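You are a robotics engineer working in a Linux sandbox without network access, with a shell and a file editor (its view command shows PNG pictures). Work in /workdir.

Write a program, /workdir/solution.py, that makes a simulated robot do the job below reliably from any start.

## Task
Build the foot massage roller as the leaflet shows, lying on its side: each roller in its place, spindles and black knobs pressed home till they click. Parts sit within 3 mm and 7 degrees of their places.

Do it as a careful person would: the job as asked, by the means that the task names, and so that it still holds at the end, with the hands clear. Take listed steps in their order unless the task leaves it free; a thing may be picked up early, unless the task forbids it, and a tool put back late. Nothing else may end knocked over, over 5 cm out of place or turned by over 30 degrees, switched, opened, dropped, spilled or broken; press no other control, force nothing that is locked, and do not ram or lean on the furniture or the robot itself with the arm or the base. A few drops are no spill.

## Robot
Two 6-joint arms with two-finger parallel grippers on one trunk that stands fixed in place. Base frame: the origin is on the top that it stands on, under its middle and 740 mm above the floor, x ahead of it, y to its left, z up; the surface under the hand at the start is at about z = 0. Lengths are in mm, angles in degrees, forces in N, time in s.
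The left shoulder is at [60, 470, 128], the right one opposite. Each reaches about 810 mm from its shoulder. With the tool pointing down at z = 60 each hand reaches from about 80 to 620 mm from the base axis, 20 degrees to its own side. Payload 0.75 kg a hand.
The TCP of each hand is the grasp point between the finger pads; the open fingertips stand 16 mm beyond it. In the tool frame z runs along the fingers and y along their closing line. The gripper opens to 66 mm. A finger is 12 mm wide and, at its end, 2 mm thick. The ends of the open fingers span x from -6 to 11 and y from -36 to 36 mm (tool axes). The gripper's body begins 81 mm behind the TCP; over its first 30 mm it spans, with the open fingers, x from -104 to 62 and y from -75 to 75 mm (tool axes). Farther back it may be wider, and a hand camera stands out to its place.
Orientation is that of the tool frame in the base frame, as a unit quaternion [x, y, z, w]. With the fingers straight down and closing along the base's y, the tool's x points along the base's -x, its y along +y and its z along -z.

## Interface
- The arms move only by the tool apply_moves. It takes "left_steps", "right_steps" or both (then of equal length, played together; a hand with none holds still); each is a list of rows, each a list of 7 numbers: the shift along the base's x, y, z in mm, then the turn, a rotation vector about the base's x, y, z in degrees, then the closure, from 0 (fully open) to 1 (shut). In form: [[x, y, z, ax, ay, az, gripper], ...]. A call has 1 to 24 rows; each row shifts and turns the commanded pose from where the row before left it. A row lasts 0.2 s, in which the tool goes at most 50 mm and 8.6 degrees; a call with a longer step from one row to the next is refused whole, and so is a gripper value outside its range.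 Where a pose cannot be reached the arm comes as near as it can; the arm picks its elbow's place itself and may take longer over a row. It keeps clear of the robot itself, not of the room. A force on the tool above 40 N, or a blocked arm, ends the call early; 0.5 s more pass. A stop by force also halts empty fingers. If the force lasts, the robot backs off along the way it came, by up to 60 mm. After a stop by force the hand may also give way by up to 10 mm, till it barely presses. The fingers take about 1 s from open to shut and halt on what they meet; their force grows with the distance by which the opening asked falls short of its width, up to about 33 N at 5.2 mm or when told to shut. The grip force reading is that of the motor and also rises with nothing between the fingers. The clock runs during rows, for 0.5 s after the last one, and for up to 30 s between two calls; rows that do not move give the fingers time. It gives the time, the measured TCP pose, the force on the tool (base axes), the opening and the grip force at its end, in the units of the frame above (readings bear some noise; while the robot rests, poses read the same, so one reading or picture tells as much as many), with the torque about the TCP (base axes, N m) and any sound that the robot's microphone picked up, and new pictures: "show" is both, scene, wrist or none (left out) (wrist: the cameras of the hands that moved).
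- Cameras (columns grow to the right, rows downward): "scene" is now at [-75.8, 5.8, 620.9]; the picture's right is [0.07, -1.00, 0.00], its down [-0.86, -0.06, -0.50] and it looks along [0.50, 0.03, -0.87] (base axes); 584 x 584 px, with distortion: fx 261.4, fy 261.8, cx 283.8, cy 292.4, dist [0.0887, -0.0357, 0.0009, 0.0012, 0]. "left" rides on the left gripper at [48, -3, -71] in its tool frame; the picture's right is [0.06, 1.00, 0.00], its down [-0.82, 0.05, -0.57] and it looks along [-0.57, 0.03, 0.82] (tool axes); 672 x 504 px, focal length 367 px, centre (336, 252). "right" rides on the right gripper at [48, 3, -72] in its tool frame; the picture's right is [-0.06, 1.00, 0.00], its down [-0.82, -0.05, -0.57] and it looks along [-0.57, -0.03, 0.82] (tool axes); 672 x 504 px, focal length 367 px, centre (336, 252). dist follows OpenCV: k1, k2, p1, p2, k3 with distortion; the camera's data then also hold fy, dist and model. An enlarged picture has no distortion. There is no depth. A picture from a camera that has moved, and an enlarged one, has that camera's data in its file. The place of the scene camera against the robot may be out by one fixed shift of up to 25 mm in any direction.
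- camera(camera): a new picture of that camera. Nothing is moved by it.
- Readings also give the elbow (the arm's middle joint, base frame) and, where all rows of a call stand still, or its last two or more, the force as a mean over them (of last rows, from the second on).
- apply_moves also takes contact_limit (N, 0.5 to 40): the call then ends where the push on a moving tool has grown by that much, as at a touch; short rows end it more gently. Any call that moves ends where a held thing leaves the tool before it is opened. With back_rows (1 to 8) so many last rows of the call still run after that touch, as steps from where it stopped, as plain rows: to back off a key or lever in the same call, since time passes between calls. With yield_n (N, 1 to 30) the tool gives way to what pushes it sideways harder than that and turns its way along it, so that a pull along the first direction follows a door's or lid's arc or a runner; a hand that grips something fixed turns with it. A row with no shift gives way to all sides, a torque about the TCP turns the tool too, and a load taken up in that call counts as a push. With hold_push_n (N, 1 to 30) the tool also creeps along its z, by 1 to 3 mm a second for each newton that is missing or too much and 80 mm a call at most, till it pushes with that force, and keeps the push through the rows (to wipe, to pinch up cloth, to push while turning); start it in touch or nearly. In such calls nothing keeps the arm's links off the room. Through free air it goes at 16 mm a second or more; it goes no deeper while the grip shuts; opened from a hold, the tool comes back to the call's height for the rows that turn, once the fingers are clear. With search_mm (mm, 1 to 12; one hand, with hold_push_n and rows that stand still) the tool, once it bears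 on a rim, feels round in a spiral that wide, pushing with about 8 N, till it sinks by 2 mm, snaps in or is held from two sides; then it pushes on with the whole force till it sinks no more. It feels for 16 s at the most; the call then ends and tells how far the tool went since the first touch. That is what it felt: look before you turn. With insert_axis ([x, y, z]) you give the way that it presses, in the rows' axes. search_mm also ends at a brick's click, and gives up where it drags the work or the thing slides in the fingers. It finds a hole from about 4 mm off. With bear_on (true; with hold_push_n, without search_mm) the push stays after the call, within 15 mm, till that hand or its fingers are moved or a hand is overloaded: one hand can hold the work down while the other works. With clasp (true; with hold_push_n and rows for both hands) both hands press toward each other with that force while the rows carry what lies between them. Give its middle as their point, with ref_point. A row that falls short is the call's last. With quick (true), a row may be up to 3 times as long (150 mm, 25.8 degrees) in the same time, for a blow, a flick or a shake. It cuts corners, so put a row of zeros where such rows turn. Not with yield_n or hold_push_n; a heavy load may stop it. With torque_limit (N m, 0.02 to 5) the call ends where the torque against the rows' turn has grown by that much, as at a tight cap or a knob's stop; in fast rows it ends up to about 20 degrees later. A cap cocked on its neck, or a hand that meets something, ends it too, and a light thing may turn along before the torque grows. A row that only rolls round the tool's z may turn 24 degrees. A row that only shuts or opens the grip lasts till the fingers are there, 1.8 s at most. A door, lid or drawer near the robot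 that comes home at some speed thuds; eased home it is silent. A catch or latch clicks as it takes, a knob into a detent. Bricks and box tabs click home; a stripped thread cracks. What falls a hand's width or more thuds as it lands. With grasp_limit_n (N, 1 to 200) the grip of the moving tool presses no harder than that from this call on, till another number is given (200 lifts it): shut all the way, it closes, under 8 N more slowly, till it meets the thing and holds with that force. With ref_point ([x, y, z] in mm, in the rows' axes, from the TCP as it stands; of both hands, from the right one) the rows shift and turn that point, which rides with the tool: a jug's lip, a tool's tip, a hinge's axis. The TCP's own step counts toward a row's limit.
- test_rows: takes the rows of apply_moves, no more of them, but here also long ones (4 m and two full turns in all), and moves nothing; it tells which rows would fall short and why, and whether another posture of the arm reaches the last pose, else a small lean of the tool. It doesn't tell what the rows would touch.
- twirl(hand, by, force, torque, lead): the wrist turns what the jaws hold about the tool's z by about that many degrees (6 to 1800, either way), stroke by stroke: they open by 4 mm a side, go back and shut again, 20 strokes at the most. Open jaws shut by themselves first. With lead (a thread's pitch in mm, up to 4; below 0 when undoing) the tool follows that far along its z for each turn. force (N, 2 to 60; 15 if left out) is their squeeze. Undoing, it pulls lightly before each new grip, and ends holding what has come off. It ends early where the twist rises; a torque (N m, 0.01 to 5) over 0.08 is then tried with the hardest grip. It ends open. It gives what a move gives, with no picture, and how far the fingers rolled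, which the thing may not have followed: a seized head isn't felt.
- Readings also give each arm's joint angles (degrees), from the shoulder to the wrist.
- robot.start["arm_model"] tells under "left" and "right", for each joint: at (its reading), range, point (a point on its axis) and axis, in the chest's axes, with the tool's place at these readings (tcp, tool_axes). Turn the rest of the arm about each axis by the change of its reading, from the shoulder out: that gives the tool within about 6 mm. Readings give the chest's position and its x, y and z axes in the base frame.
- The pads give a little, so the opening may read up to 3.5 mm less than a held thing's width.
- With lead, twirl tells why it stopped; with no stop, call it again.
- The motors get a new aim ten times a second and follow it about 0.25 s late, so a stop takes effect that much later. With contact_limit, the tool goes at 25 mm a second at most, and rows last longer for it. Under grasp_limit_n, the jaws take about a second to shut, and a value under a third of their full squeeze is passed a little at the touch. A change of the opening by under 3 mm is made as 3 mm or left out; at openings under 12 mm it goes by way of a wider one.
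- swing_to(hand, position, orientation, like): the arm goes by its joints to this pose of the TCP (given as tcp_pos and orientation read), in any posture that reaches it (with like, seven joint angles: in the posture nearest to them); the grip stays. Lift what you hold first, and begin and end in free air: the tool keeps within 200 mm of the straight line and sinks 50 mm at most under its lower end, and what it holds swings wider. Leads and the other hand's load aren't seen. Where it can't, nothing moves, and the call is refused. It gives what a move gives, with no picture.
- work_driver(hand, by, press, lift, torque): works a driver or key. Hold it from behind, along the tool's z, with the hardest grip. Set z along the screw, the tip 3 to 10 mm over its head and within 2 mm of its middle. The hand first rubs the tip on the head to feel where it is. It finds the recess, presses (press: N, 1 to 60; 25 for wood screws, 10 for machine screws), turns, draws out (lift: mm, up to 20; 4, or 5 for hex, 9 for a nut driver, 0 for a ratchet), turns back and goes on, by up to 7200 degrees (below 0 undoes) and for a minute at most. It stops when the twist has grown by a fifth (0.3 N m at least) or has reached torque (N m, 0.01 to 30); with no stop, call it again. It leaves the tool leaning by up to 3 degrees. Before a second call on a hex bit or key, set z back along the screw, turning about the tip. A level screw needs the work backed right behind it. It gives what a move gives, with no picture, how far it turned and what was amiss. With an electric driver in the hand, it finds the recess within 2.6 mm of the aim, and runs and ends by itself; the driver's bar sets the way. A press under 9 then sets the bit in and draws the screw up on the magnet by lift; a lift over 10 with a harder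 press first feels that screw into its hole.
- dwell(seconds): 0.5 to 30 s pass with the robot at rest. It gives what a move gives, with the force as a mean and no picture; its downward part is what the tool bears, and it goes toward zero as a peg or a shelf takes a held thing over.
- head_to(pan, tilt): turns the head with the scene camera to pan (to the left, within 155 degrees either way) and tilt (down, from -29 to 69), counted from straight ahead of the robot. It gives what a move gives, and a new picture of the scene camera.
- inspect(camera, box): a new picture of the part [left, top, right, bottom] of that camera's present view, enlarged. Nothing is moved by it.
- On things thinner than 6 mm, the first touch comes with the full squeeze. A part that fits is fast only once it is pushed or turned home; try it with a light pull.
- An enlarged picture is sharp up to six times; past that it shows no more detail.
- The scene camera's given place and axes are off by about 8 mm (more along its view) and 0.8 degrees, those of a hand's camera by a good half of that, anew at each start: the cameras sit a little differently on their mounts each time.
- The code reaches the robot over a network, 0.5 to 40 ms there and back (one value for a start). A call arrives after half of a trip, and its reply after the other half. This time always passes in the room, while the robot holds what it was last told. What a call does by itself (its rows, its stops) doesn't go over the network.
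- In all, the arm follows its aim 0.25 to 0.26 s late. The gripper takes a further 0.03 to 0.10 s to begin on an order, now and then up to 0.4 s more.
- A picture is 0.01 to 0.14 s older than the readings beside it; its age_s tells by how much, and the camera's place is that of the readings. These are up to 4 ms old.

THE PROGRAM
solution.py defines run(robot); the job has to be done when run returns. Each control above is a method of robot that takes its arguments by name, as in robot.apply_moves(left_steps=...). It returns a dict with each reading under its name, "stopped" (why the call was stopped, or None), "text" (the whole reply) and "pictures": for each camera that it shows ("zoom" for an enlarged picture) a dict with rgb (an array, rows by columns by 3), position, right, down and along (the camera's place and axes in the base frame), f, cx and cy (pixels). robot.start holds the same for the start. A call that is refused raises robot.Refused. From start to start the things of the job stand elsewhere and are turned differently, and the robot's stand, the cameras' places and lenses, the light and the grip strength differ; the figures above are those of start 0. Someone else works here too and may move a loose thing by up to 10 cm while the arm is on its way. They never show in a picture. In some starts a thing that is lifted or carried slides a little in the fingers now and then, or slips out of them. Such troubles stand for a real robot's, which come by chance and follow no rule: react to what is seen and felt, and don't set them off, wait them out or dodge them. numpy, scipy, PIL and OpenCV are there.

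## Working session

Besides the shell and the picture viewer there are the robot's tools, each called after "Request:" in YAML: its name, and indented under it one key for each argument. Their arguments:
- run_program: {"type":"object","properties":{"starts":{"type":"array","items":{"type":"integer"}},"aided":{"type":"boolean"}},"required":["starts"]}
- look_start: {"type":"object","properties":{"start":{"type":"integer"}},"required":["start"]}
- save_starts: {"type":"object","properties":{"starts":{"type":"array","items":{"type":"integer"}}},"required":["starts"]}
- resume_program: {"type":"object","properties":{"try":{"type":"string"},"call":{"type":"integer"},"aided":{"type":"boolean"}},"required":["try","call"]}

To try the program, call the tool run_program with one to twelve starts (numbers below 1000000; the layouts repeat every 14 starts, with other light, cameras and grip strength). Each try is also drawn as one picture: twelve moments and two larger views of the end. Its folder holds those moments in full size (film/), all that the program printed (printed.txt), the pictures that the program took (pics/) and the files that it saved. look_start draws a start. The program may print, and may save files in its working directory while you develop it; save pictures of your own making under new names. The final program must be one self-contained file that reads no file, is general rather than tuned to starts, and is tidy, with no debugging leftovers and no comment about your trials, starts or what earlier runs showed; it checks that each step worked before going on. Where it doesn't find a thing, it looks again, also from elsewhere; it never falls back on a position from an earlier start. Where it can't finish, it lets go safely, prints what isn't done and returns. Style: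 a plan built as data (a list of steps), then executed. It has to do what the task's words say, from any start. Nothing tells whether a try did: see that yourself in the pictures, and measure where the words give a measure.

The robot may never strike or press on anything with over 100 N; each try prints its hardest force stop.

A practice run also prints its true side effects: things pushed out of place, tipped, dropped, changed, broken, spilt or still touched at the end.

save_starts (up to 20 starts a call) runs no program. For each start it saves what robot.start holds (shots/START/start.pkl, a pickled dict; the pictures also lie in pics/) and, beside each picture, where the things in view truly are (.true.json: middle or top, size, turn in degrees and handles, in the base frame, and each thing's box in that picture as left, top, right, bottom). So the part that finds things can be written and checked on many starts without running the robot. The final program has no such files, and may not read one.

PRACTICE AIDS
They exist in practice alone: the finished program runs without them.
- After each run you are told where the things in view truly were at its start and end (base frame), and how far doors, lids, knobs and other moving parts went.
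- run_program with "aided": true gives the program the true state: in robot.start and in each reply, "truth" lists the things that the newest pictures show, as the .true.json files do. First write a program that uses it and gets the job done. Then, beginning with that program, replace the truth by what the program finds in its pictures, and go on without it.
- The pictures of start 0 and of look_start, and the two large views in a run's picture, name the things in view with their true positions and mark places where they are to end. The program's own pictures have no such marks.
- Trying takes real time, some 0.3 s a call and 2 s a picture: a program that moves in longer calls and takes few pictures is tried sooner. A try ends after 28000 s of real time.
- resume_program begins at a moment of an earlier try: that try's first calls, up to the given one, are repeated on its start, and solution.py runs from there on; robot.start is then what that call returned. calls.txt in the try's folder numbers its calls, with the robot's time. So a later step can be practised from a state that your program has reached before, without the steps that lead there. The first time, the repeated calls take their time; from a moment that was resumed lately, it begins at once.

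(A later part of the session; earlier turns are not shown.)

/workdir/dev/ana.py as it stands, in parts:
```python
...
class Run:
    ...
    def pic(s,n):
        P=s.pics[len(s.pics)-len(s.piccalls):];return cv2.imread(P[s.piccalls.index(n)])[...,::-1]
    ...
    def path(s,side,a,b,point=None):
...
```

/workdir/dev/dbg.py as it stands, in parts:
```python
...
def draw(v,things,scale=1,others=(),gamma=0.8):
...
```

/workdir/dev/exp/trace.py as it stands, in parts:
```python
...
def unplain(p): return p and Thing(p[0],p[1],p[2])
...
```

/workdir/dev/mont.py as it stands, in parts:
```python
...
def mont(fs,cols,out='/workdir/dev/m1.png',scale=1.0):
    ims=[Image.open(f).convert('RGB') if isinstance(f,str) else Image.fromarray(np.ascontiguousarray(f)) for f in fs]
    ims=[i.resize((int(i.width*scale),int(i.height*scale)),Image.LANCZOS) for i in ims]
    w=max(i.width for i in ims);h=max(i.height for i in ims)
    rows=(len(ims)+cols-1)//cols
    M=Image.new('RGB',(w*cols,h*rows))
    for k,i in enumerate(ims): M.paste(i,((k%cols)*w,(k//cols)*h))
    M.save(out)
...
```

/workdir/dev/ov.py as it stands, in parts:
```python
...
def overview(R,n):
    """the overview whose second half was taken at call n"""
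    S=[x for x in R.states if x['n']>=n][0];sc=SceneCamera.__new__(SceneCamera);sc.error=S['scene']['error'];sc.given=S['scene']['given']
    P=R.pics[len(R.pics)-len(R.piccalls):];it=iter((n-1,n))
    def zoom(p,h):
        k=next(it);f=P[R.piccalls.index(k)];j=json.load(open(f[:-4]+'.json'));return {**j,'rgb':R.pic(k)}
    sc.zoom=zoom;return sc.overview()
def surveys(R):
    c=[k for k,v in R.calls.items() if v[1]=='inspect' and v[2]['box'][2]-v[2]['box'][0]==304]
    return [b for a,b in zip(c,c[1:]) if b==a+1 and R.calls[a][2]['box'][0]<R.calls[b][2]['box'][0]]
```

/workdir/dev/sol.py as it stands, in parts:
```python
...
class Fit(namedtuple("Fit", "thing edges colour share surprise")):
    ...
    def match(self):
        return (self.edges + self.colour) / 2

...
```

```bash
cd /workdir/runs; for s in 98 105 107; do echo "== $s"; grep -v "settled\|dip \|wiggle\|measure_piece\|spot\|measure_host\|measure_load\|swing" 047_start$s/trace.txt | tail -62 | cut -c1-170 | awk '{k=$0; sub(/^ *[0-9]+ +[0-9]+/,"",k); sub(/\(cpu.*/,"",k); if (c[k]++<2) print}'; done
```

```text
== 98
 233   460   survey 20 missing {} lying ['spindle'] cheek [250.2   9.5  -0.1] pieces 2
 233   460 STEP pressing home spindle 3 (cpu 145 mem 240)
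 243   474    bear_down right [253.6 -11.3 150.5] J[68.1 24.  68.4 -3.2 81.7 -2.9] F-0.9
 247   477    ! snap None
 253   486   survey 20 missing {} lying ['spindle'] cheek [250.2   9.4  -0.1] pieces 2
 253   486 STEP spindle 2 (cpu 147 mem 240)
 253   486   SETBACK no way is found to move the part
 255   486   survey 20 missing {} lying ['spindle'] cheek [250.2   9.4  -0.2] pieces 2
 255   486 STEP spindle 2 (cpu 150 mem 240)
 255   486   SETBACK no way is found to move the part
 257   486   survey 20 missing {} lying ['spindle'] cheek [250.3   9.4  -0.2] pieces 2
 259   486   survey 20 missing {} lying ['spindle'] cheek [250.3   9.4  -0.2] pieces 2
 265   486   move spindle [350.9 280.5  77.9] left tilt0 J[-35.    2.6 109.    4.1  70.1   0.7] -> dark cheek [258.   33.7   5.3]
 274   515    took gap 8.6
 294   536    enter True miss[ 0.9 -0.4  4.6 -0.5 -1.2  1. ] F0.6
 295   537    lowered miss[ 0.   0.8 -1.1 -0.6 -1.4  0.1] F1.0 J[-66.4  27.8  71.8   2.4  82.8  52.3]
 297   539    bottomed miss[-0.   0.8  0.3  0.3  0.1  0.3] F-0.4
 305   549   survey 19 missing {} lying ['spindle'] cheek [249.5   8.7  -0.2] pieces 3
 305   549 STEP pressing home spindle 2 (cpu 166 mem 240)
 314   562    bear_down left [256.1  35.2 149.6] J[-66.9  26.1  65.2   4.1  90.9 -63.3] F1.7
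 318   566    ! snap None
 324   574   survey 19 missing {} lying ['spindle'] cheek [249.4   9.   -0.2] pieces 3
 324   574 STEP spindle 1 (cpu 168 mem 240)
 326   574   survey 19 missing {} lying ['spindle'] cheek [249.4   9.   -0.2] pieces 3
 326   574 STEP spindle 1 (cpu 172 mem 240)
 330   574   survey 19 missing {} lying ['spindle'] cheek [249.4   9.   -0.3] pieces 3
 332   574   survey 19 missing {} lying ['spindle'] cheek [249.5   9.   -0.3] pieces 3
 334   574   survey 19 missing {} lying ['spindle'] cheek [249.5   9.   -0.3] pieces 3
 336   574   survey 19 missing {} lying ['spindle'] cheek [249.5   9.1  -0.3] pieces 3
 338   574   survey 19 missing {} lying ['spindle'] cheek [249.5   9.1  -0.3] pieces 3
== 105
 282   521   survey 20 missing {} lying ['spindle'] cheek [211.6  -2.   -0.1] pieces 2
 282   521 STEP pressing home spindle 3 (cpu 116 mem 247)
 289   532    bear_down right [220.3 -24.8 148.3] J[ 68.3  23.3  68.9   5.1  88.7 -63.1] F-0.1
 293   536    ! snap None
 299   545   survey 20 missing {} lying ['spindle'] cheek [211.6  -2.   -0.1] pieces 2
 299   545 STEP spindle 2 (cpu 118 mem 247)
 299   545   SETBACK no way is found to move the part
 301   545 STEP spindle 2 (cpu 122 mem 247)
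 301   545   SETBACK no way is found to move the part
 307   545   survey 20 missing {} lying ['spindle'] cheek [211.6  -2.   -0.2] pieces 2
 309   545   survey 20 missing {} lying ['spindle'] cheek [211.6  -2.   -0.2] pieces 2
 311   545   move spindle [325.8 173.3  77.6] left tilt0 J[-48.1  10.4  98.7  -1.7  69.4  -6. ] -> dark cheek [212.3  23.5   5.3]
 320   585    took gap 8.6
 337   603    enter True miss[ 0.6 -2.4  4.5 -1.2 -0.6  2.5] F0.0
 338   604    lowered miss[-0.8  1.2 -1.1 -1.3 -0.5  0.5] F-1.6 J[-70.9  25.6  74.7  -2.   78.5 -13.8]
 339   605    bottomed miss[-0.6  0.6  0.7  0.2  0.  -0.1] F1.6
 347   615   survey 19 missing {} lying ['spindle'] cheek [211.9  -2.1  -0.2] pieces 3
 347   615 STEP pressing home spindle 2 (cpu 147 mem 247)
 359   631    bear_down left [212.8  19.8 151.1] J[-70.8  24.3  67.5  -2.   86.8 -64.7] F4.2
 363   635    ! snap None
 369   644   survey 19 missing {} lying ['spindle'] cheek [212.4  -3.3  -0.2] pieces 3
 369   644 STEP spindle 1 (cpu 148 mem 247)
 371   644   survey 19 missing {} lying ['spindle'] cheek [212.4  -3.3  -0.2] pieces 3
 371   644 STEP spindle 1 (cpu 154 mem 247)
 377   644   survey 19 missing {} lying ['spindle'] cheek [212.4  -3.3  -0.3] pieces 3
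 379   644   survey 19 missing {} lying ['spindle'] cheek [212.4  -3.3  -0.3] pieces 3
== 107
 283   522   move spindle [328.2 -64.    5. ] LYING right tilt90 J[58.9 30.1 87.3 -2.9 61.2 19.9] -> None [ 401.5 -389.6    5. ]
 296   546    took gap 8.6
 298   550   DROP at [322.0, -102.3, 95.4]
 300   553   SETBACK the spindle slipped out of the fingers
 305   558   survey 21 missing {} lying ['spindle'] cheek [230.4  15.3  -0.1] pieces 1
 305   558 STEP spindle 3 (cpu 111 mem 244)
 305   558   move spindle [329.3 -63.4   5. ] LYING right tilt90 J[58.6 30.2 87.1 -2.9 61.3 15.8] -> None [ 386.3 -378.1    5. ]
 316   581    took gap 8.6
 322   591    lowered miss[ 0.8  0.8 -0.4  0.2 -0.3  0. ] F2.8 J[ 33.    5.  127.2  -2.   47.   79.2]
 331   601   survey 21 missing {} lying ['spindle'] cheek [230.5  15.4  -0.1] pieces 1
 331   601 STEP spindle 3 (cpu 119 mem 245)
 331   601   move spindle [ 335.8 -327.9    5. ] LYING right tilt55 J[ 13.6  17.9 118.2  28.6  66.5  42.7] -> dark cheek [237.4  -9.2   5.4]
 354   637    enter True miss[-0.1 -0.7  7.   0.4  0.1 -0.1] F2.0
 355   638    lowered miss[-0.1  0.3  1.1  0.7 -0.1  0. ] F1.6 J[  52.1   47.9   63.    45.    94.4 -117.1]
 358   641    bottomed miss[ 0.1 -0.7  1.7 -0.3 -0.8  0.3] F4.2
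 368   655   survey 20 missing {} lying [] cheek [230.6  16.2  -0.1] pieces 2
 368   655 STEP pressing home spindle 3 (cpu 122 mem 245)
 377   668    bear_down right [239.6  -5.1 152.5] J[69.3 17.9 78.6  0.  66.8 -9.5] F2.2
 385   676   SETBACK no click was heard
 391   682   REVIEW changed 1
 392   682   survey 21 missing {} lying [] cheek [230.6  16.2  -0.1] pieces 1
 392   682   move spindle [237.9 -11.7  77.3] left tilt20 J[-68.3  23.8  83.9  -3.2  56.5  20.5] -> dark cheek [237.6  -8.3   5.4]
 421   719    enter True miss[-0.6  0.6  5.5 -0.4 -0.6  1.9] F2.7
 422   720    lowered miss[-0.7  1.3 -0.9 -0.6 -0.8  0.7] F2.1 J[-63.7  26.7  80.5 -15.   63.9  59.6]
 427   725    bottomed miss[ 0.7  0.1  1.9 -0.2 -0.1  0.6] F1.2
 436   736   survey 20 missing {} lying [] cheek [230.9  16.8  -0.1] pieces 2
 436   736 STEP pressing home spindle 3 (cpu 127 mem 245)
 443   746    bear_down right [238.3  -4.7 150.9] J[ 68.5  18.1  78.5   2.3  67.  -11.1] F0.2
 451   754   SETBACK no click was heard
 457   761   survey 20 missing {} lying [] cheek [230.9  16.8  -0.1] pieces 2
 467   774    bear_down right [238.8  -4.2 151.8] J[69.2 18.  78.5  0.4 66.7 -9. ] F4.1
 481   789   survey 20 missing {} lying [] cheek [230.9  16.9  -0.1] pieces 2
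 488   800    bear_down right [238.3  -5.3 150.6] J[69.1 18.1 78.6  0.7 67.  -9.6] F3.5
 511   827    bear_down right [239.4  -3.7 150.6] J[ 68.4  18.9  77.3   2.4  68.1 -12. ] F-1.2
 532   852    bear_down right [238.7  -4.5 152.4] J[68.7 18.1 78.3  1.8 67.2 -9.7] F3.6
 546   866   survey 20 missing {} lying [] cheek [230.9  16.9  -0.1] pieces 2
 555   879    bear_down right [239.7  -3.2 151.5] J[ 69.   17.9  78.8   1.   66.1 -10.1] F2.8
 583   910    bear_down right [238.7  -3.8 151.5] J[ 68.6  18.   78.6   2.2  66.6 -12.2] F2.0
 606   937    bear_down right [239.5  -4.4 150.3] J[69.2 18.9 77.2  0.2 68.3 -7.4] F2.0
```

```bash
cd /workdir/dev; cat ov.py; sed -n 120,264p src/30_arm.py; grep -v "wiggle" ../runs/047_start107/trace.txt | awk '$1>330 && $1<393' | cut -c1-170
```

```text
from ana import *
import json
def overview(R,n):
    """the overview whose second half was taken at call n"""
    S=[x for x in R.states if x['n']>=n][0];sc=SceneCamera.__new__(SceneCamera);sc.error=S['scene']['error'];sc.given=S['scene']['given']
    P=R.pics[len(R.pics)-len(R.piccalls):];it=iter((n-1,n))
    def zoom(p,h):
        k=next(it);f=P[R.piccalls.index(k)];j=json.load(open(f[:-4]+'.json'));return {**j,'rgb':R.pic(k)}
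    sc.zoom=zoom;return sc.overview()
def surveys(R):
    c=[k for k,v in R.calls.items() if v[1]=='inspect' and v[2]['box'][2]-v[2]['box'][0]==304]
    return [b for a,b in zip(c,c[1:]) if b==a+1 and R.calls[a][2]['box'][0]<R.calls[b][2]['box'][0]]
        super().__init__(side, robot.start)
        self.robot, self.lag, self.closure, self.clicks = robot, np.zeros(6), 0.0, 0
        self.load = None  # the thing in the fingers, in the hand's frame
        self.take_readings(robot.start)

    def take_readings(self, reply):
        self.angles = self.angles_read(reply)
        self.gap = reply[f"{self.side}_finger_gap"]
        self.push = reply[f"{self.side}_ft_force"][2]
        self.clicks += "snap" in str(reply.get("heard"))

    @property
    def hand(self):
        return self.hand_at(self.angles)

    @property
    def aim(self):
        return self.angles + self.lag

    def send(self, aims, free=True, **limits):
        """Leads the joints' aims through these angles; a stop on the way is a setback.

        Where the hand is free, the way that the joints really go tells something about their lag.
        """
        rows, last = [], self.aim
        for aim in aims:
            size = twist_between(self.chain(last)[0], self.chain(aim)[0]) / sigmas(40, 7)
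            pieces = int(max(np.linalg.norm(size[:3]), np.linalg.norm(size[3:]))) + 1
            poses = [self.chain(angles)[0] for angles in np.linspace(last, aim, pieces + 1)]
            rows += [twist_between(a, b) / sigmas(1, 1) for a, b in zip(poses, poses[1:])]
            last = aim
        rows = [[*map(float, row), self.closure] for row in rows + [np.zeros(6)]]
        before = expected = self.angles
        for aim in aims:
            expected = np.clip(expected, aim - JOINT_FRICTION, aim + JOINT_FRICTION)
        for first in range(0, len(rows), 24):
            reply = self.robot.apply_moves(**{f"{self.side}_steps": rows[first:first + 24]}, **limits)
            self.take_readings(reply)
            if reply["stopped"]:
                self.lag = np.zeros(6)
            if self.load and self.gap < 4:
                kind, self.load = self.load.kind, None
                raise Setback(f"the {kind} slipped out of the fingers")
            if reply["stopped"]:
                raise Setback(f"the {self.side} arm was stopped: {reply['stopped']}")
        trust = 0.8 if abs(self.angles - before).max() > 3 * DEG else LAG_TRUST
        self.lag = last - self.angles + free * trust * (self.angles - expected)

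    def follow(self, hands, **limits):
        path = [self.angles] + [self.angles_for(hand) for hand in hands]
        aims, lag = [], self.lag
        for a, b in zip(path, path[1:]):
            lag = np.where(abs(b - a) > 0.1 * DEG, np.sign(b - a) * JOINT_FRICTION, lag)
            aims.append(b + lag)
        self.send(aims, **limits)

    def line(self, goal, step=20, **limits):
        start = self.hand
        way = twist_between(start, goal)
        count = int(max(np.linalg.norm(way[:3]) / step, np.linalg.norm(way[3:]) / (5 * DEG))) + 1
        hands = np.array([screw(way * (k + 1) / count, start[:3, 3]) @ start for k in range(count)])
        if self.leeway(goal) < min(-2.5, self.leeway(start)):
            raise Setback("that is out of the arm's reach")
        self.follow(hands, **limits)

    def miss(self, goal, point=(0, 0, 0)):
        return twist_between(self.hand @ shift(*point), goal @ shift(*point))

    def nudge(self, goal, point, tolerance, free=True):
        """One small step toward the goal. Each joint that moves adds scatter, so it moves only those worth it."""
        miss = self.miss(goal, point) / tolerance
        rates = self.rates(self.angles + self.errors[:6], carry(self.hand, point)) / tolerance[:, None]

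        def outcome(joints):
            used = rates[:, joints]
            turns = np.linalg.solve(used.T @ used + np.eye(len(joints)) / (3 * DEG) ** 2, used.T @ miss)
            reverses = np.sign(turns) * self.lag[joints] < 0.3 * JOINT_FRICTION[joints]
            scatter = used * JOINT_SCATTER[joints] * np.where(reverses, 1.2, 1)
            return ((used @ turns - miss) ** 2).sum() + (scatter ** 2).sum() + 0.25 * len(joints), joints, turns

        _, joints, turns = min(map(outcome, JOINT_SETS), key=lambda result: result[0])
        aim = self.angles + np.clip(self.lag, -0.6 * JOINT_FRICTION, 0.6 * JOINT_FRICTION)
        aim[joints] = self.angles[joints] + turns + np.sign(turns) * JOINT_FRICTION[joints]
        self.send([aim], free)

    def settle(self, goal, tolerance, point=(0, 0, 0), tries=14):
        """Brings a point of the hand within tolerance of where the goal puts it."""
        for attempt in range(tries):
            if np.all(abs(self.miss(goal, point)) < tolerance * (1 + attempt / tries)):
                return
            if self.push > 22:
                raise Setback(f"the {self.side} hand has landed on something")
            self.nudge(goal, point, tolerance)

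    def shoulder_arc(self, point):
        """How a point of the hand moves for each radian that the shoulder leans."""
        return self.rates(self.angles + self.errors[:6], carry(self.hand, point))[:3, 1]

    def dip(self, point, depth):
        """Lowers a point of the hand by the shoulder alone, which strays least."""
        lean = -depth / self.shoulder_arc(point)[2]
        aim = self.aim
        aim[1] = self.angles[1] + lean + np.sign(lean) * JOINT_FRICTION[1]
        self.send([aim], free=False)

    def relax(self):
        """Stops pushing on whatever the hand touches."""
        if np.any(abs(self.lag) > 1.2 * JOINT_FRICTION):
            self.send([self.angles + np.clip(self.lag, -0.8 * JOINT_FRICTION, 0.8 * JOINT_FRICTION)])

    def bear_down(self, point, step=4, most=28):
        """Pushes straight down with a point of the hand, by steps of so many newtons, till something clicks."""
        turns = -step * self.rates(self.angles + self.errors[:6], carry(self.hand, point))[2] / JOINT_STIFFNESS
        first, lag, clicks, start = self.aim, self.lag, self.clicks, self.hand
        aim = first
        while self.clicks == clicks and np.all(abs(aim - first) <= abs(turns) * (most / step - 0.5)):
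            aim = aim + turns
            self.send([aim], free=False)
            if np.linalg.norm(self.miss(start, point)) > 9:
                break
        self.send(np.linspace(aim, first, 5)[1:])
        self.lag = lag
        if self.clicks == clicks:
            raise Setback("no click was heard")

    def grip(self, gap):
        self.closure = float(np.clip(1 - gap / FULL_GAP, 0, 1))
        self.send([self.aim])

    def lens(self):
        lens = Lens(self.picture, self.hand @ self.camera_on_hand)
        lens.hide_fingers(self.hand, self.gap)
        return lens

    def look(self):
        lens = self.lens()
        view = View(self.robot.camera(camera=self.side)["pictures"][self.side], lens.pose)
        view.hidden = lens.hidden
        return view


def pointing(heading, tilt=0.0):
    """A hand that points down, its camera looking along the heading, and tilted that way."""
    return turn("z", heading) @ turn("y", 180 - tilt)

 331   601     measure_piece spindle e0.29 c0.00 s1.00 d[ 0.6 -9.4  0. ][7.7 0.5 0. ]
 331   601   survey 21 missing {} lying ['spindle'] cheek [230.5  15.4  -0.1] pieces 1
 331   601 STEP spindle 3 (cpu 119 mem 245)
 331   601   move spindle [ 335.8 -327.9    5. ] LYING right tilt55 J[ 13.6  17.9 118.2  28.6  66.5  42.7] -> dark cheek [237.4  -9.2   5.4]
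 336   609     spot spindle e0.88 c0.98 s1.00 d[-1.1 -0.1 -0.2][0.  0.  0.5]
 338   612      settled[-0.7 -0.2  0.4  0.1  0.3  0.1] F3.2
 339   612     spot spindle e0.94 c1.00 s1.00 d[-0.1  0.1  0.1][-0.  -0.   0.1]
 340   615      settled[ 1.8  0.4 -0.7  0.2  0.1  0.1] F4.0
 341   616      settled[ 0.  -0.7  0.3 -0.4  0.1  0.3] F3.5
 342   617    took gap 8.6
 348   631     measure_load spindle e0.96 c0.78 s0.62 d[0.4 0.3 0.1][ 0.1  1.2 -0. ]
 348   631       swing [-0.5  0.2  0. ][-0.1 -0.4 -0. ] tip [242.9 -24.4  33.4]
 348   631     measure_host dark cheek e0.92 c0.88 s0.71 d[-0.6  0.7 -0.4][ 0.1 -0.1  0.1]
 352   635      settled[-0.4  0.5  0.9  0.8  0.4  0.4] F-0.4
 353   636      dip 6.6 [237.2  -8.4  12.3] F2.5
 354   637    enter True miss[-0.1 -0.7  7.   0.4  0.1 -0.1] F2.0
 355   638      settled[-0.1  0.3  1.1  0.7 -0.1  0. ] F1.6
 355   638    lowered miss[-0.1  0.3  1.1  0.7 -0.1  0. ] F1.6 J[  52.1   47.9   63.    45.    94.4 -117.1]
 358   641      settled[ 0.1 -0.7  0.  -0.3 -0.8  0.3] F4.2
 358   641    bottomed miss[ 0.1 -0.7  1.7 -0.3 -0.8  0.3] F4.2
 368   655     measure_piece spindle e0.90 c0.94 s1.00 d[-0.2 -0.2 -0. ][ 0.5 -0.2  0. ]
 368   655   survey 20 missing {} lying [] cheek [230.6  16.2  -0.1] pieces 2
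 368   655 STEP pressing home spindle 3 (cpu 122 mem 245)
 372   663     measure_host dark cheek e0.94 c0.77 s0.47 d[ 0.4  0.1 -0. ][ 0.  0. -0.]
 372   663     measure_piece spindle e0.88 c0.83 s0.95 d[ 0.4 -0.8  0. ][ 0.5 -0.  -0. ]
 376   667      settled[ 0.1  0.6  0.5  0.4  0.5 -0.3] F-1.0
 377   668    bear_down right [239.6  -5.1 152.5] J[69.3 17.9 78.6  0.  66.8 -9.5] F2.2
 385   676   SETBACK no click was heard
 391   682     measure_piece spindle e0.91 c0.93 s1.00 d[ 0.3 -3.3  0. ][ 3.   0.3 -0. ]
 391   682   REVIEW changed 1
 392   682     measure_piece spindle e0.91 c0.93 s1.00 d[ 0.3 -3.3 -0. ][ 2.9  0.2 -0. ]
 392   682   survey 21 missing {} lying [] cheek [230.6  16.2  -0.1] pieces 1
 392   682 STEP spindle 3 (cpu 124 mem 245)
 392   682   move spindle [237.9 -11.7  77.3] left tilt20 J[-68.3  23.8  83.9  -3.2  56.5  20.5] -> dark cheek [237.6  -8.3   5.4]
```

```bash
cd /workdir/runs; grep -l "move spindle.*LYING.*dark cheek" */trace.txt; for f in $(grep -l "move spindle.*LYING.*dark cheek" */trace.txt); do echo $f; grep -A75 "move spindle.*LYING.*dark cheek" $f | grep "move \|snap\|SETB\|bear_d" | head -6 | cut -c1-150; done; cd ../dev; python3 -c "
from ana import *
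R=Run('047_start107');R.path('right',376,385,point=np.zeros(3));R.path('right',442,451,point=np.zeros(3))"
```

```text
047_start101/trace.txt
047_start102/trace.txt
047_start105/trace.txt
047_start107/trace.txt
047_start99/trace.txt
047_start101/trace.txt
 236   481   move spindle [322.3   6.3   5. ] LYING left tilt55 J[-51.5  34.8  88.4 -42.9  47.7 -92.9] -> dark cheek [245.3 -13.6   5.5]
 284   554    bear_down right [246.8  -9.3 150.5] J[66.9 23.1 69.4  2.6 82.7 -1.5] F-0.7
 288   558    ! snap None
 294   566   move spindle [343.1 257.1  78.1] left tilt0 J[-37.6   2.9 108.6   0.   71.1  56.5] -> dark cheek [255.1  36.    5.5]
 333   622    bear_down left [253.5  37.1 150.1] J[-65.9  24.9  67.    0.5  91.5 -63.8] F1.0
 337   626    ! snap None
047_start102/trace.txt
 180   394   move spindle [ 130.9 -187.3    5. ] LYING right tilt61 J[ 72.9  18.1 114.5   5.6  74.9  11.4] -> dark cheek [284.5  73.5   5.4]
 219   458   SETBACK the spindle is not in its place
 225   465   move spindle [215.7 105.8   5. ] LYING left tilt90 J[-66.5  15.2 112.6   0.2  54.5   0.7] -> None [288.9 289.7   5. ]
 246   503   move spindle [357.9 311.3   5. ] LYING left tilt55 J[-17.4  25.5 105.2 -20.9  81.2 -28.1] -> dark cheek [284.5  73.8   5.4]
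 295   574    bear_down left [284.4  75.2 149.7] J[-59.9  20.8  73.4   0.7  88.9 -59.7] F1.4
 299   578    ! snap None
047_start105/trace.txt
 220   433   move spindle [101.7  81.6   5. ] LYING left tilt55 J[-71.3  13.8 125.7 -58.9  33.9 -78.6] -> dark cheek [220.2 -24.8   5.4]
 236   461   SETBACK the spindle slipped out of the fingers
 241   466   SETBACK no way is found to move the part
 244   466   SETBACK no way is found to move the part
 247   466   move spindle [313.9 130.7  77.8] left tilt0 J[-53.4  14.9  92.2  -1.7  71.5  28.6] -> dark cheek [220.2 -24.9   5.4]
 289   532    bear_down right [220.3 -24.8 148.3] J[ 68.3  23.3  68.9   5.1  88.7 -63.1] F-0.1
047_start107/trace.txt
 237   436   move spindle [309.  -75.6   5. ] LYING left tilt55 J[ -59.3   44.6   68.2  -31.7   46.7 -114.7] -> dark cheek [237.4  -9.2   5.4]
 254   470   SETBACK the spindle slipped out of the fingers
 260   478   move spindle [306.4 -73.9   5. ] LYING left tilt55 J[ -59.5   44.    69.4  -31.9   46.  -114.7] -> dark cheek [237.4  -9.2   5.4]
 278   515   SETBACK the spindle slipped out of the fingers
 283   522   move spindle [328.2 -64.    5. ] LYING right tilt90 J[58.9 30.1 87.3 -2.9 61.2 19.9] -> None [ 401.5 -389.6    5. ]
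 300   553   SETBACK the spindle slipped out of the fingers
047_start99/trace.txt
 516   922   move spindle [376.2 372.6   5. ] LYING left tilt55 J[-13.   27.1 101.6  -8.4  84.  -10.5] -> dark cheek [321.7  27.7   5.1]
 585  1008    bear_down left [324.6  23.5 151.3] J[-59.4  21.1  73.8  -0.1  67.9   0.9] F3.3
 590  1013    ! snap None
 596  1021   move ball roller [107.2 186.9  18. ] left tilt30 J[-59.8   3.1 134.5 -39.1  51.2 123. ] -> dark cheek [322.   30.3  15.6]
 631  1074   move ribbed roller [ 228.8 -158.3   18. ] right tilt10 J[ 67.2  10.4 117.6 -13.7  48.1  89.4] -> dark cheek [322.7 -20.7  15.7]
376 apply [238.9  -5.8 153.2] dq 0 F [3.2, 7.4, -1.0] cmd [ 0.2  0.8 13.3  1.9 -0.7 -0. ] 
377 apply [239.6  -5.1 152.5] dq [-0.03  0.14 -0.06 -0.02 -0.17 -0.04] F [-0.6, -2.1, 2.2] cmd [  0.4   1.1 -14.7  -1.6   0.6  -0. ] 
378 apply [238.9  -6.  150.2] dq [ 0.03  0.2   0.04  0.    0.27 -0.02] F [-2.5, -8.1, 1.5] cmd [-0.5 -1.5 -5.4 -0.8  0.3  0. ] 
379 apply [239.4  -5.  150.1] dq [-0.01 -0.01  0.07 -0.01 -0.39 -0.  ] F [0.8, 4.6, 9.6] cmd [-0.5 -1.6 -5.3 -0.8  0.3  0. ] 
380 apply [238.3  -6.3 149.9] dq [-0.02  0.04 -0.1   0.17  0.57  0.  ] F [-2.4, -7.9, 9.5] cmd [-0.5 -1.6 -5.3 -0.8  0.3  0. ] 
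381 apply [238.7  -5.9 149.7] dq [ 0.01  0.16 -0.22 -0.08  0.14  0.02] F [-3.7, -6.2, 12.0] cmd [-0.5 -1.7 -5.2 -0.8  0.3  0. ] 
382 apply [238.8  -5.8 149.7] dq [-0.01  0.01 -0.01 -0.   -0.01 -0.  ] F [-1.4, -2.5, 18.0] cmd [-0.5 -1.7 -5.2 -0.8  0.3  0. ] 
383 apply [238.9  -6.1 149.6] dq [-0.01 -0.01  0.02 -0.04  0.03 -0.  ] F [0.7, 0.4, 21.2] cmd [-0.6 -1.8 -5.2 -0.8  0.3  0. ] 
384 apply [238.7  -6.3 149.6] dq [ 0.01  0.   -0.02  0.    0.06  0.  ] F [0.6, 3.2, 26.4] cmd [-0.6 -1.8 -5.1 -0.8  0.3  0. ] 
385 apply [239.7  -3.7 150.1] dq [ 0.    0.01  0.02  0.02 -0.78  0.03] F [0.1, 0.1, 2.3] cmd [ 3.6 11.7 36.6  5.8 -1.9 -0. ] 
442 apply [238.9  -3.7 153.2] dq 0 F [5.3, 13.8, 3.7] cmd [-5.5  1.6 -9.4  0.4  1.7 -0.2] 
443 apply [238.3  -4.7 150.9] dq [ 0.01  0.18  0.07  0.04  0.24 -1.38] F [-1.4, -4.3, 0.2] cmd [  0.5   1.2 -11.4  -1.3   0.    1.5] 
444 apply [238.5  -4.2 150.1] dq [-0.    0.09  0.02 -0.   -0.15 -0.  ] F [-0.1, 1.9, 4.6] cmd [-0.4 -1.5 -5.3 -0.8  0.3  0. ] 
445 apply [238.4  -4.7 149.9] dq [-0.02  0.02 -0.02 -0.01  0.15 -0.  ] F [-0.1, 2.9, 9.9] cmd [-0.4 -1.6 -5.3 -0.8  0.3  0. ] 
446 apply [237.8  -5.2 149.7] dq [ 0.01 -0.02  0.05  0.09  0.14 -0.03] F [-0.1, 1.3, 12.2] cmd [-0.4 -1.6 -5.3 -0.8  0.3  0. ] 
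447 apply [237.9  -5.6 149.7] dq [ 0.    0.   -0.02 -0.08  0.11  0.01] F [1.1, 2.7, 16.4] cmd [-0.5 -1.7 -5.2 -0.8  0.3  0. ] 
448 apply [237.1  -6.7 149.7] dq [-0.02 -0.23  0.33  0.14 -0.05  0.01] F [2.7, 6.5, 20.4] cmd [-0.5 -1.7 -5.2 -0.8  0.3  0. ] 
449 apply [236.7  -7.4 149.6] dq [ 0.   -0.05  0.07 -0.    0.12  0.03] F [1.0, 0.7, 22.5] cmd [-0.5 -1.8 -5.1 -0.8  0.3  0. ] 
450 apply [236.8  -7.2 149.7] dq [ 0.01 -0.02  0.04 -0.01 -0.12 -0.18] F [4.1, 9.3, 29.9] cmd [-0.5 -1.8 -5.1 -0.8  0.3  0. ] 
451 apply [238.   -6.2 150.1] dq [-0.02  0.05 -0.13 -0.13 -0.23  0.03] F [-1.5, -4.4, -0.8] cmd [ 3.2 11.8 36.5  5.8 -1.8 -0.1] 
```

```bash
cd /workdir/dev; ls ../runs/047_start107/pics | grep -v "png$" | sed 's/^[0-9]*_//' | sort | uniq -c; ls ../runs/047_start107/film | head -20; cat ../runs/047_start107/printed.txt | tail -5 | cut -c1-300; python3 -c "
from ana import *
R=Run('047_start107')
ims=[np.ascontiguousarray(R.pic(n)) for n in (336,339,348,372)]
mont(ims,2,'m1.png')"
```

```text
     29 left.json
     29 right.json
      2 scene.json
     67 zoom.json
00_0s.png
01_30s.png
02_54s.png
03_100s.png
04_147s.png
05_237s.png
06_300s.png
07_419s.png
08_579s.png
09_760s.png
10_843s.png
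11_952s.png
pressing home spindle 3: no click was heard
pressing home spindle 3: no click was heard
pressing home spindle 3: no click was heard
pressing home spindle 3: no click was heard
halted
```

View /workdir/dev/m1.png

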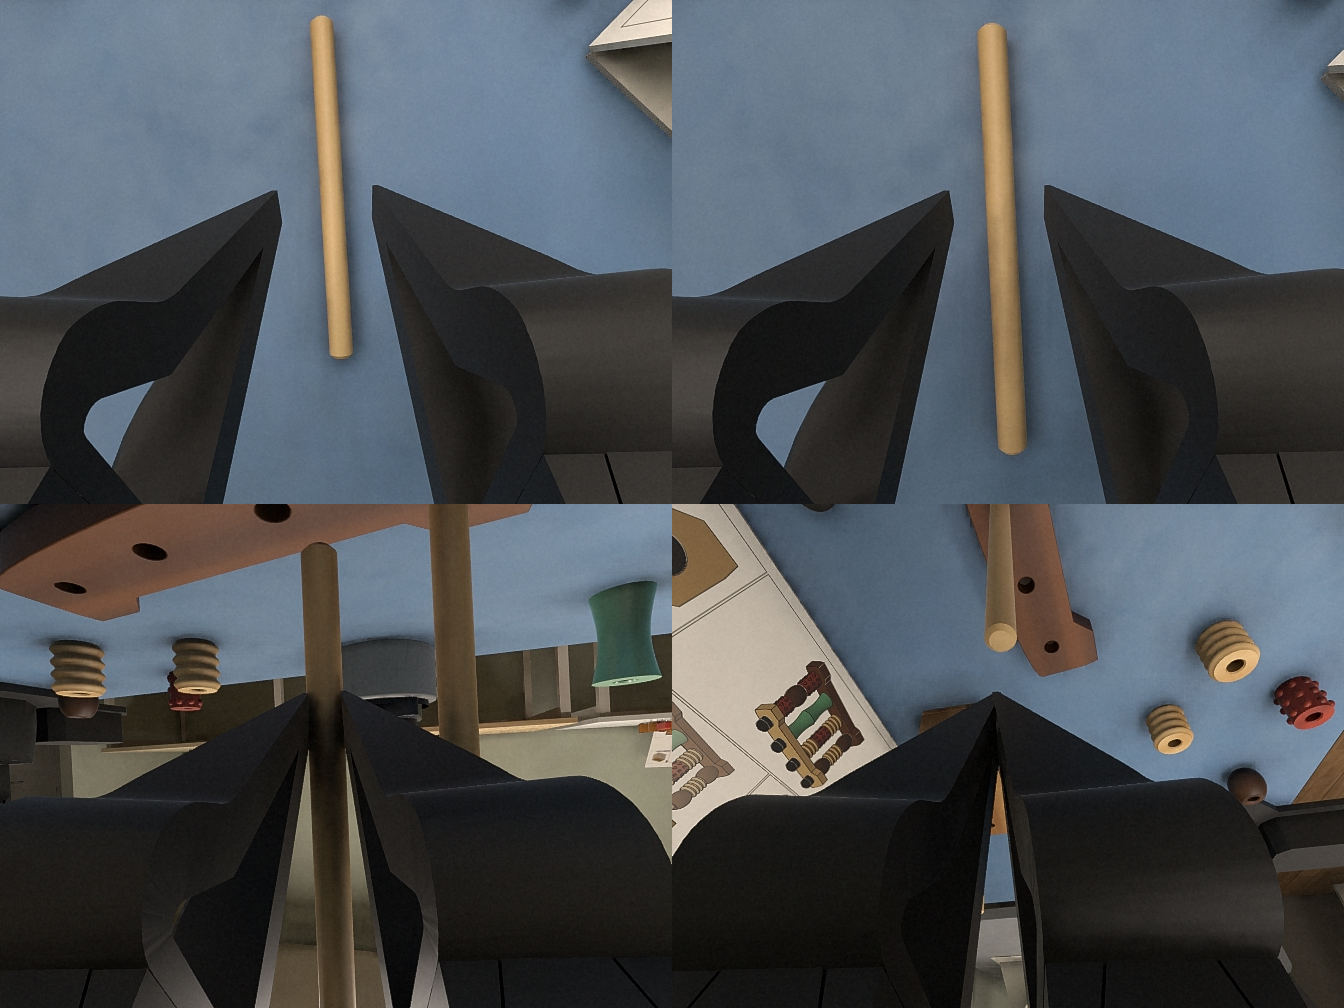

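```bash
cd /workdir/dev; for s in 98 105 101 106; do echo == $s; grep "DROP\|SHOVE\|look_around\|SETBACK" ../runs/047_start$s/trace.txt | tail -16 | cut -c1-170 | awk '{k=$0; sub(/^ *[0-9]+ +[0-9]+/,"",k); if (c[k]++<2) print}'; done; python3 -c "
from ov import *
ims=[]
for s in (98,105,101,106,100,104):
    R=Run(f'047_start{s}');n=[k for k in surveys(R) if k<=R.states[-1]['n']][-1];v=overview(R,n);T=[unplain(p) for p in R.states[-1]['things']]
    im=draw(v,[t for t in T if not t.upright or 'cheek' in t.kind],1)[40:560,180:1020].copy();cv2.putText(im,str(s),(5,15),0,0.5,(255,255,255));ims.append(im)
mont(ims,2,'m1.png')"
```

```text
== 98
 203   406   SETBACK no way is found to move the part
 253   486   SETBACK no way is found to move the part
== 105
 244   466   SETBACK no way is found to move the part
 299   545   SETBACK no way is found to move the part
== 101
1044  1624   SETBACK the knob slipped out of the fingers
1090  1721   look_around knob []
1101  1740   DROP at [274.9, -156.7, 119.4]
1103  1743   SETBACK the knob slipped out of the fingers
1152  1869   look_around knob []
1245  2014   SETBACK the table is not in sight
1289  2118   SETBACK no knob is to be seen
1318  2188   look_around knob [(array([-39.2, -82.9,  12. ]), np.False_)]
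1318  2188   SETBACK no way is found to move the part
1320  2188   SETBACK no way is found to move the part
== 106
 412   626   DROP at [257.8, 26.4, 186.6]
 414   629   SETBACK the ribbed roller slipped out of the fingers
 720  1036   DROP at [167.9, 259.8, 56.7]
 722  1039   SETBACK the ball roller slipped out of the fingers
 766  1097   SETBACK no way is found to move the part
 766  1097   SHOVE left [67.2 18.4 13.5] [38.2 68.6 13.5] z[-0.7 -0.2 -0.7]
 779  1144   SETBACK no way is found to move the part
 779  1144   SHOVE left [50.5 54.3 12.8] [ 0.2 83.3 12.8] z[-0.7 -0.3 -0.6]
 824  1241   SHOVE left [ 0.7 61.5 12.8] [-24.3 104.8  12.8] z[-0.8 -0.3 -0.5]
```

View /workdir/dev/m1.png

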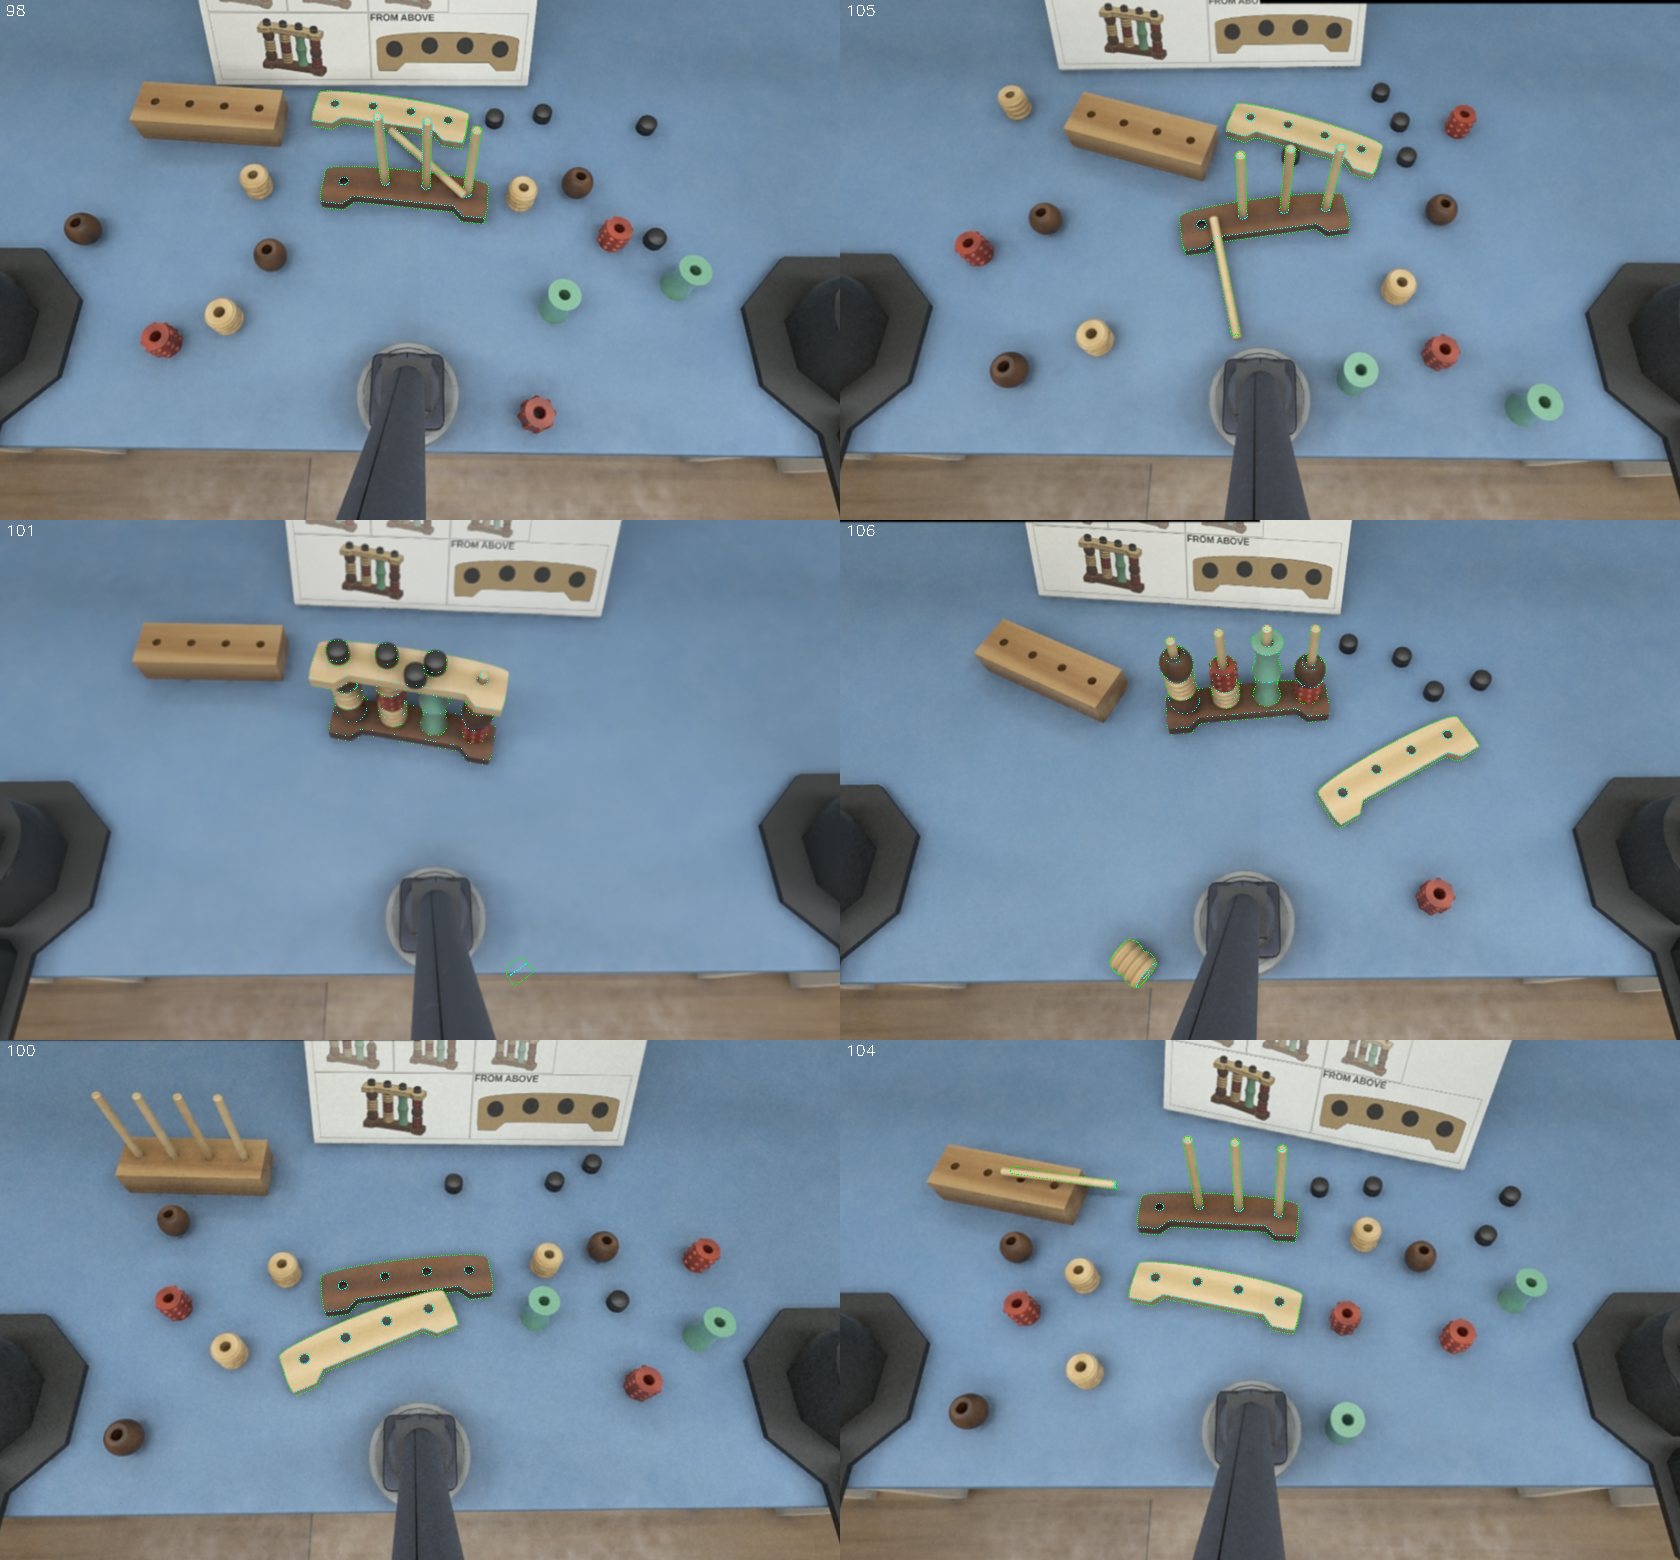

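```bash
cd /workdir/runs; python3 - <<'E'
import glob,re
tot=0;lifts={}
for f in sorted(glob.glob('*/trace.txt')):
    L=open(f).read().split('\n')
    if not L or not re.match(r' +\d +',L[0]): continue
    n=0;drop=False;kind=None
    for i,l in enumerate(L):
        if ' move ' in l: mv=l;kind=' '.join(l.split()[3:5]).split(' [')[0]
        if 'took gap' in l: n+=1;t0=l.split()[1];lifts[kind]=lifts.get(kind,0)+1;drop=False
        if 'DROP' in l: drop=True
        if 'slipped' in l and not drop: print(f,'lift',n,t0,l.strip(),'|',mv[11:100])
    tot+=1
print(tot,lifts)
E
```

```text
040_start54/trace.txt lift 1 192 84   196   SETBACK the pale cheek slipped out of the fingers |   move pale cheek [122.7 -12.9   7. ] right tilt30 J[ 74.6  18.1 113.6  38.6  28.1 -65.3]
042_start56/trace.txt lift 1 200 82   202   SETBACK the pale cheek slipped out of the fingers |   move pale cheek [138.8   2.6   7. ] right tilt30 J[ 75.2  20.7 109.3  30.   28.7 -55.6]
043_start81/trace.txt lift 18 1149 781  1154   SETBACK the pale cheek slipped out of the fingers |   move pale cheek [368.2 378.1   7.2] left tilt20 J[-10.6  16.5 113.4  -9.4  70.3 148.8] 
044_start90/trace.txt lift 6 561 386   565   SETBACK the ribbed roller slipped out of the fingers |   move ribbed roller [181.2 199.3  18. ] left tilt0 J[-64.9   2.2 128.2  -2.6  49.4  -2.9
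73 {'ribbed roller': 189, 'pale cheek': 111, 'spindle': 293, 'ball roller': 180, 'spool roller': 121, 'studded roller': 173, 'knob': 230, 'dark cheek': 9}
```

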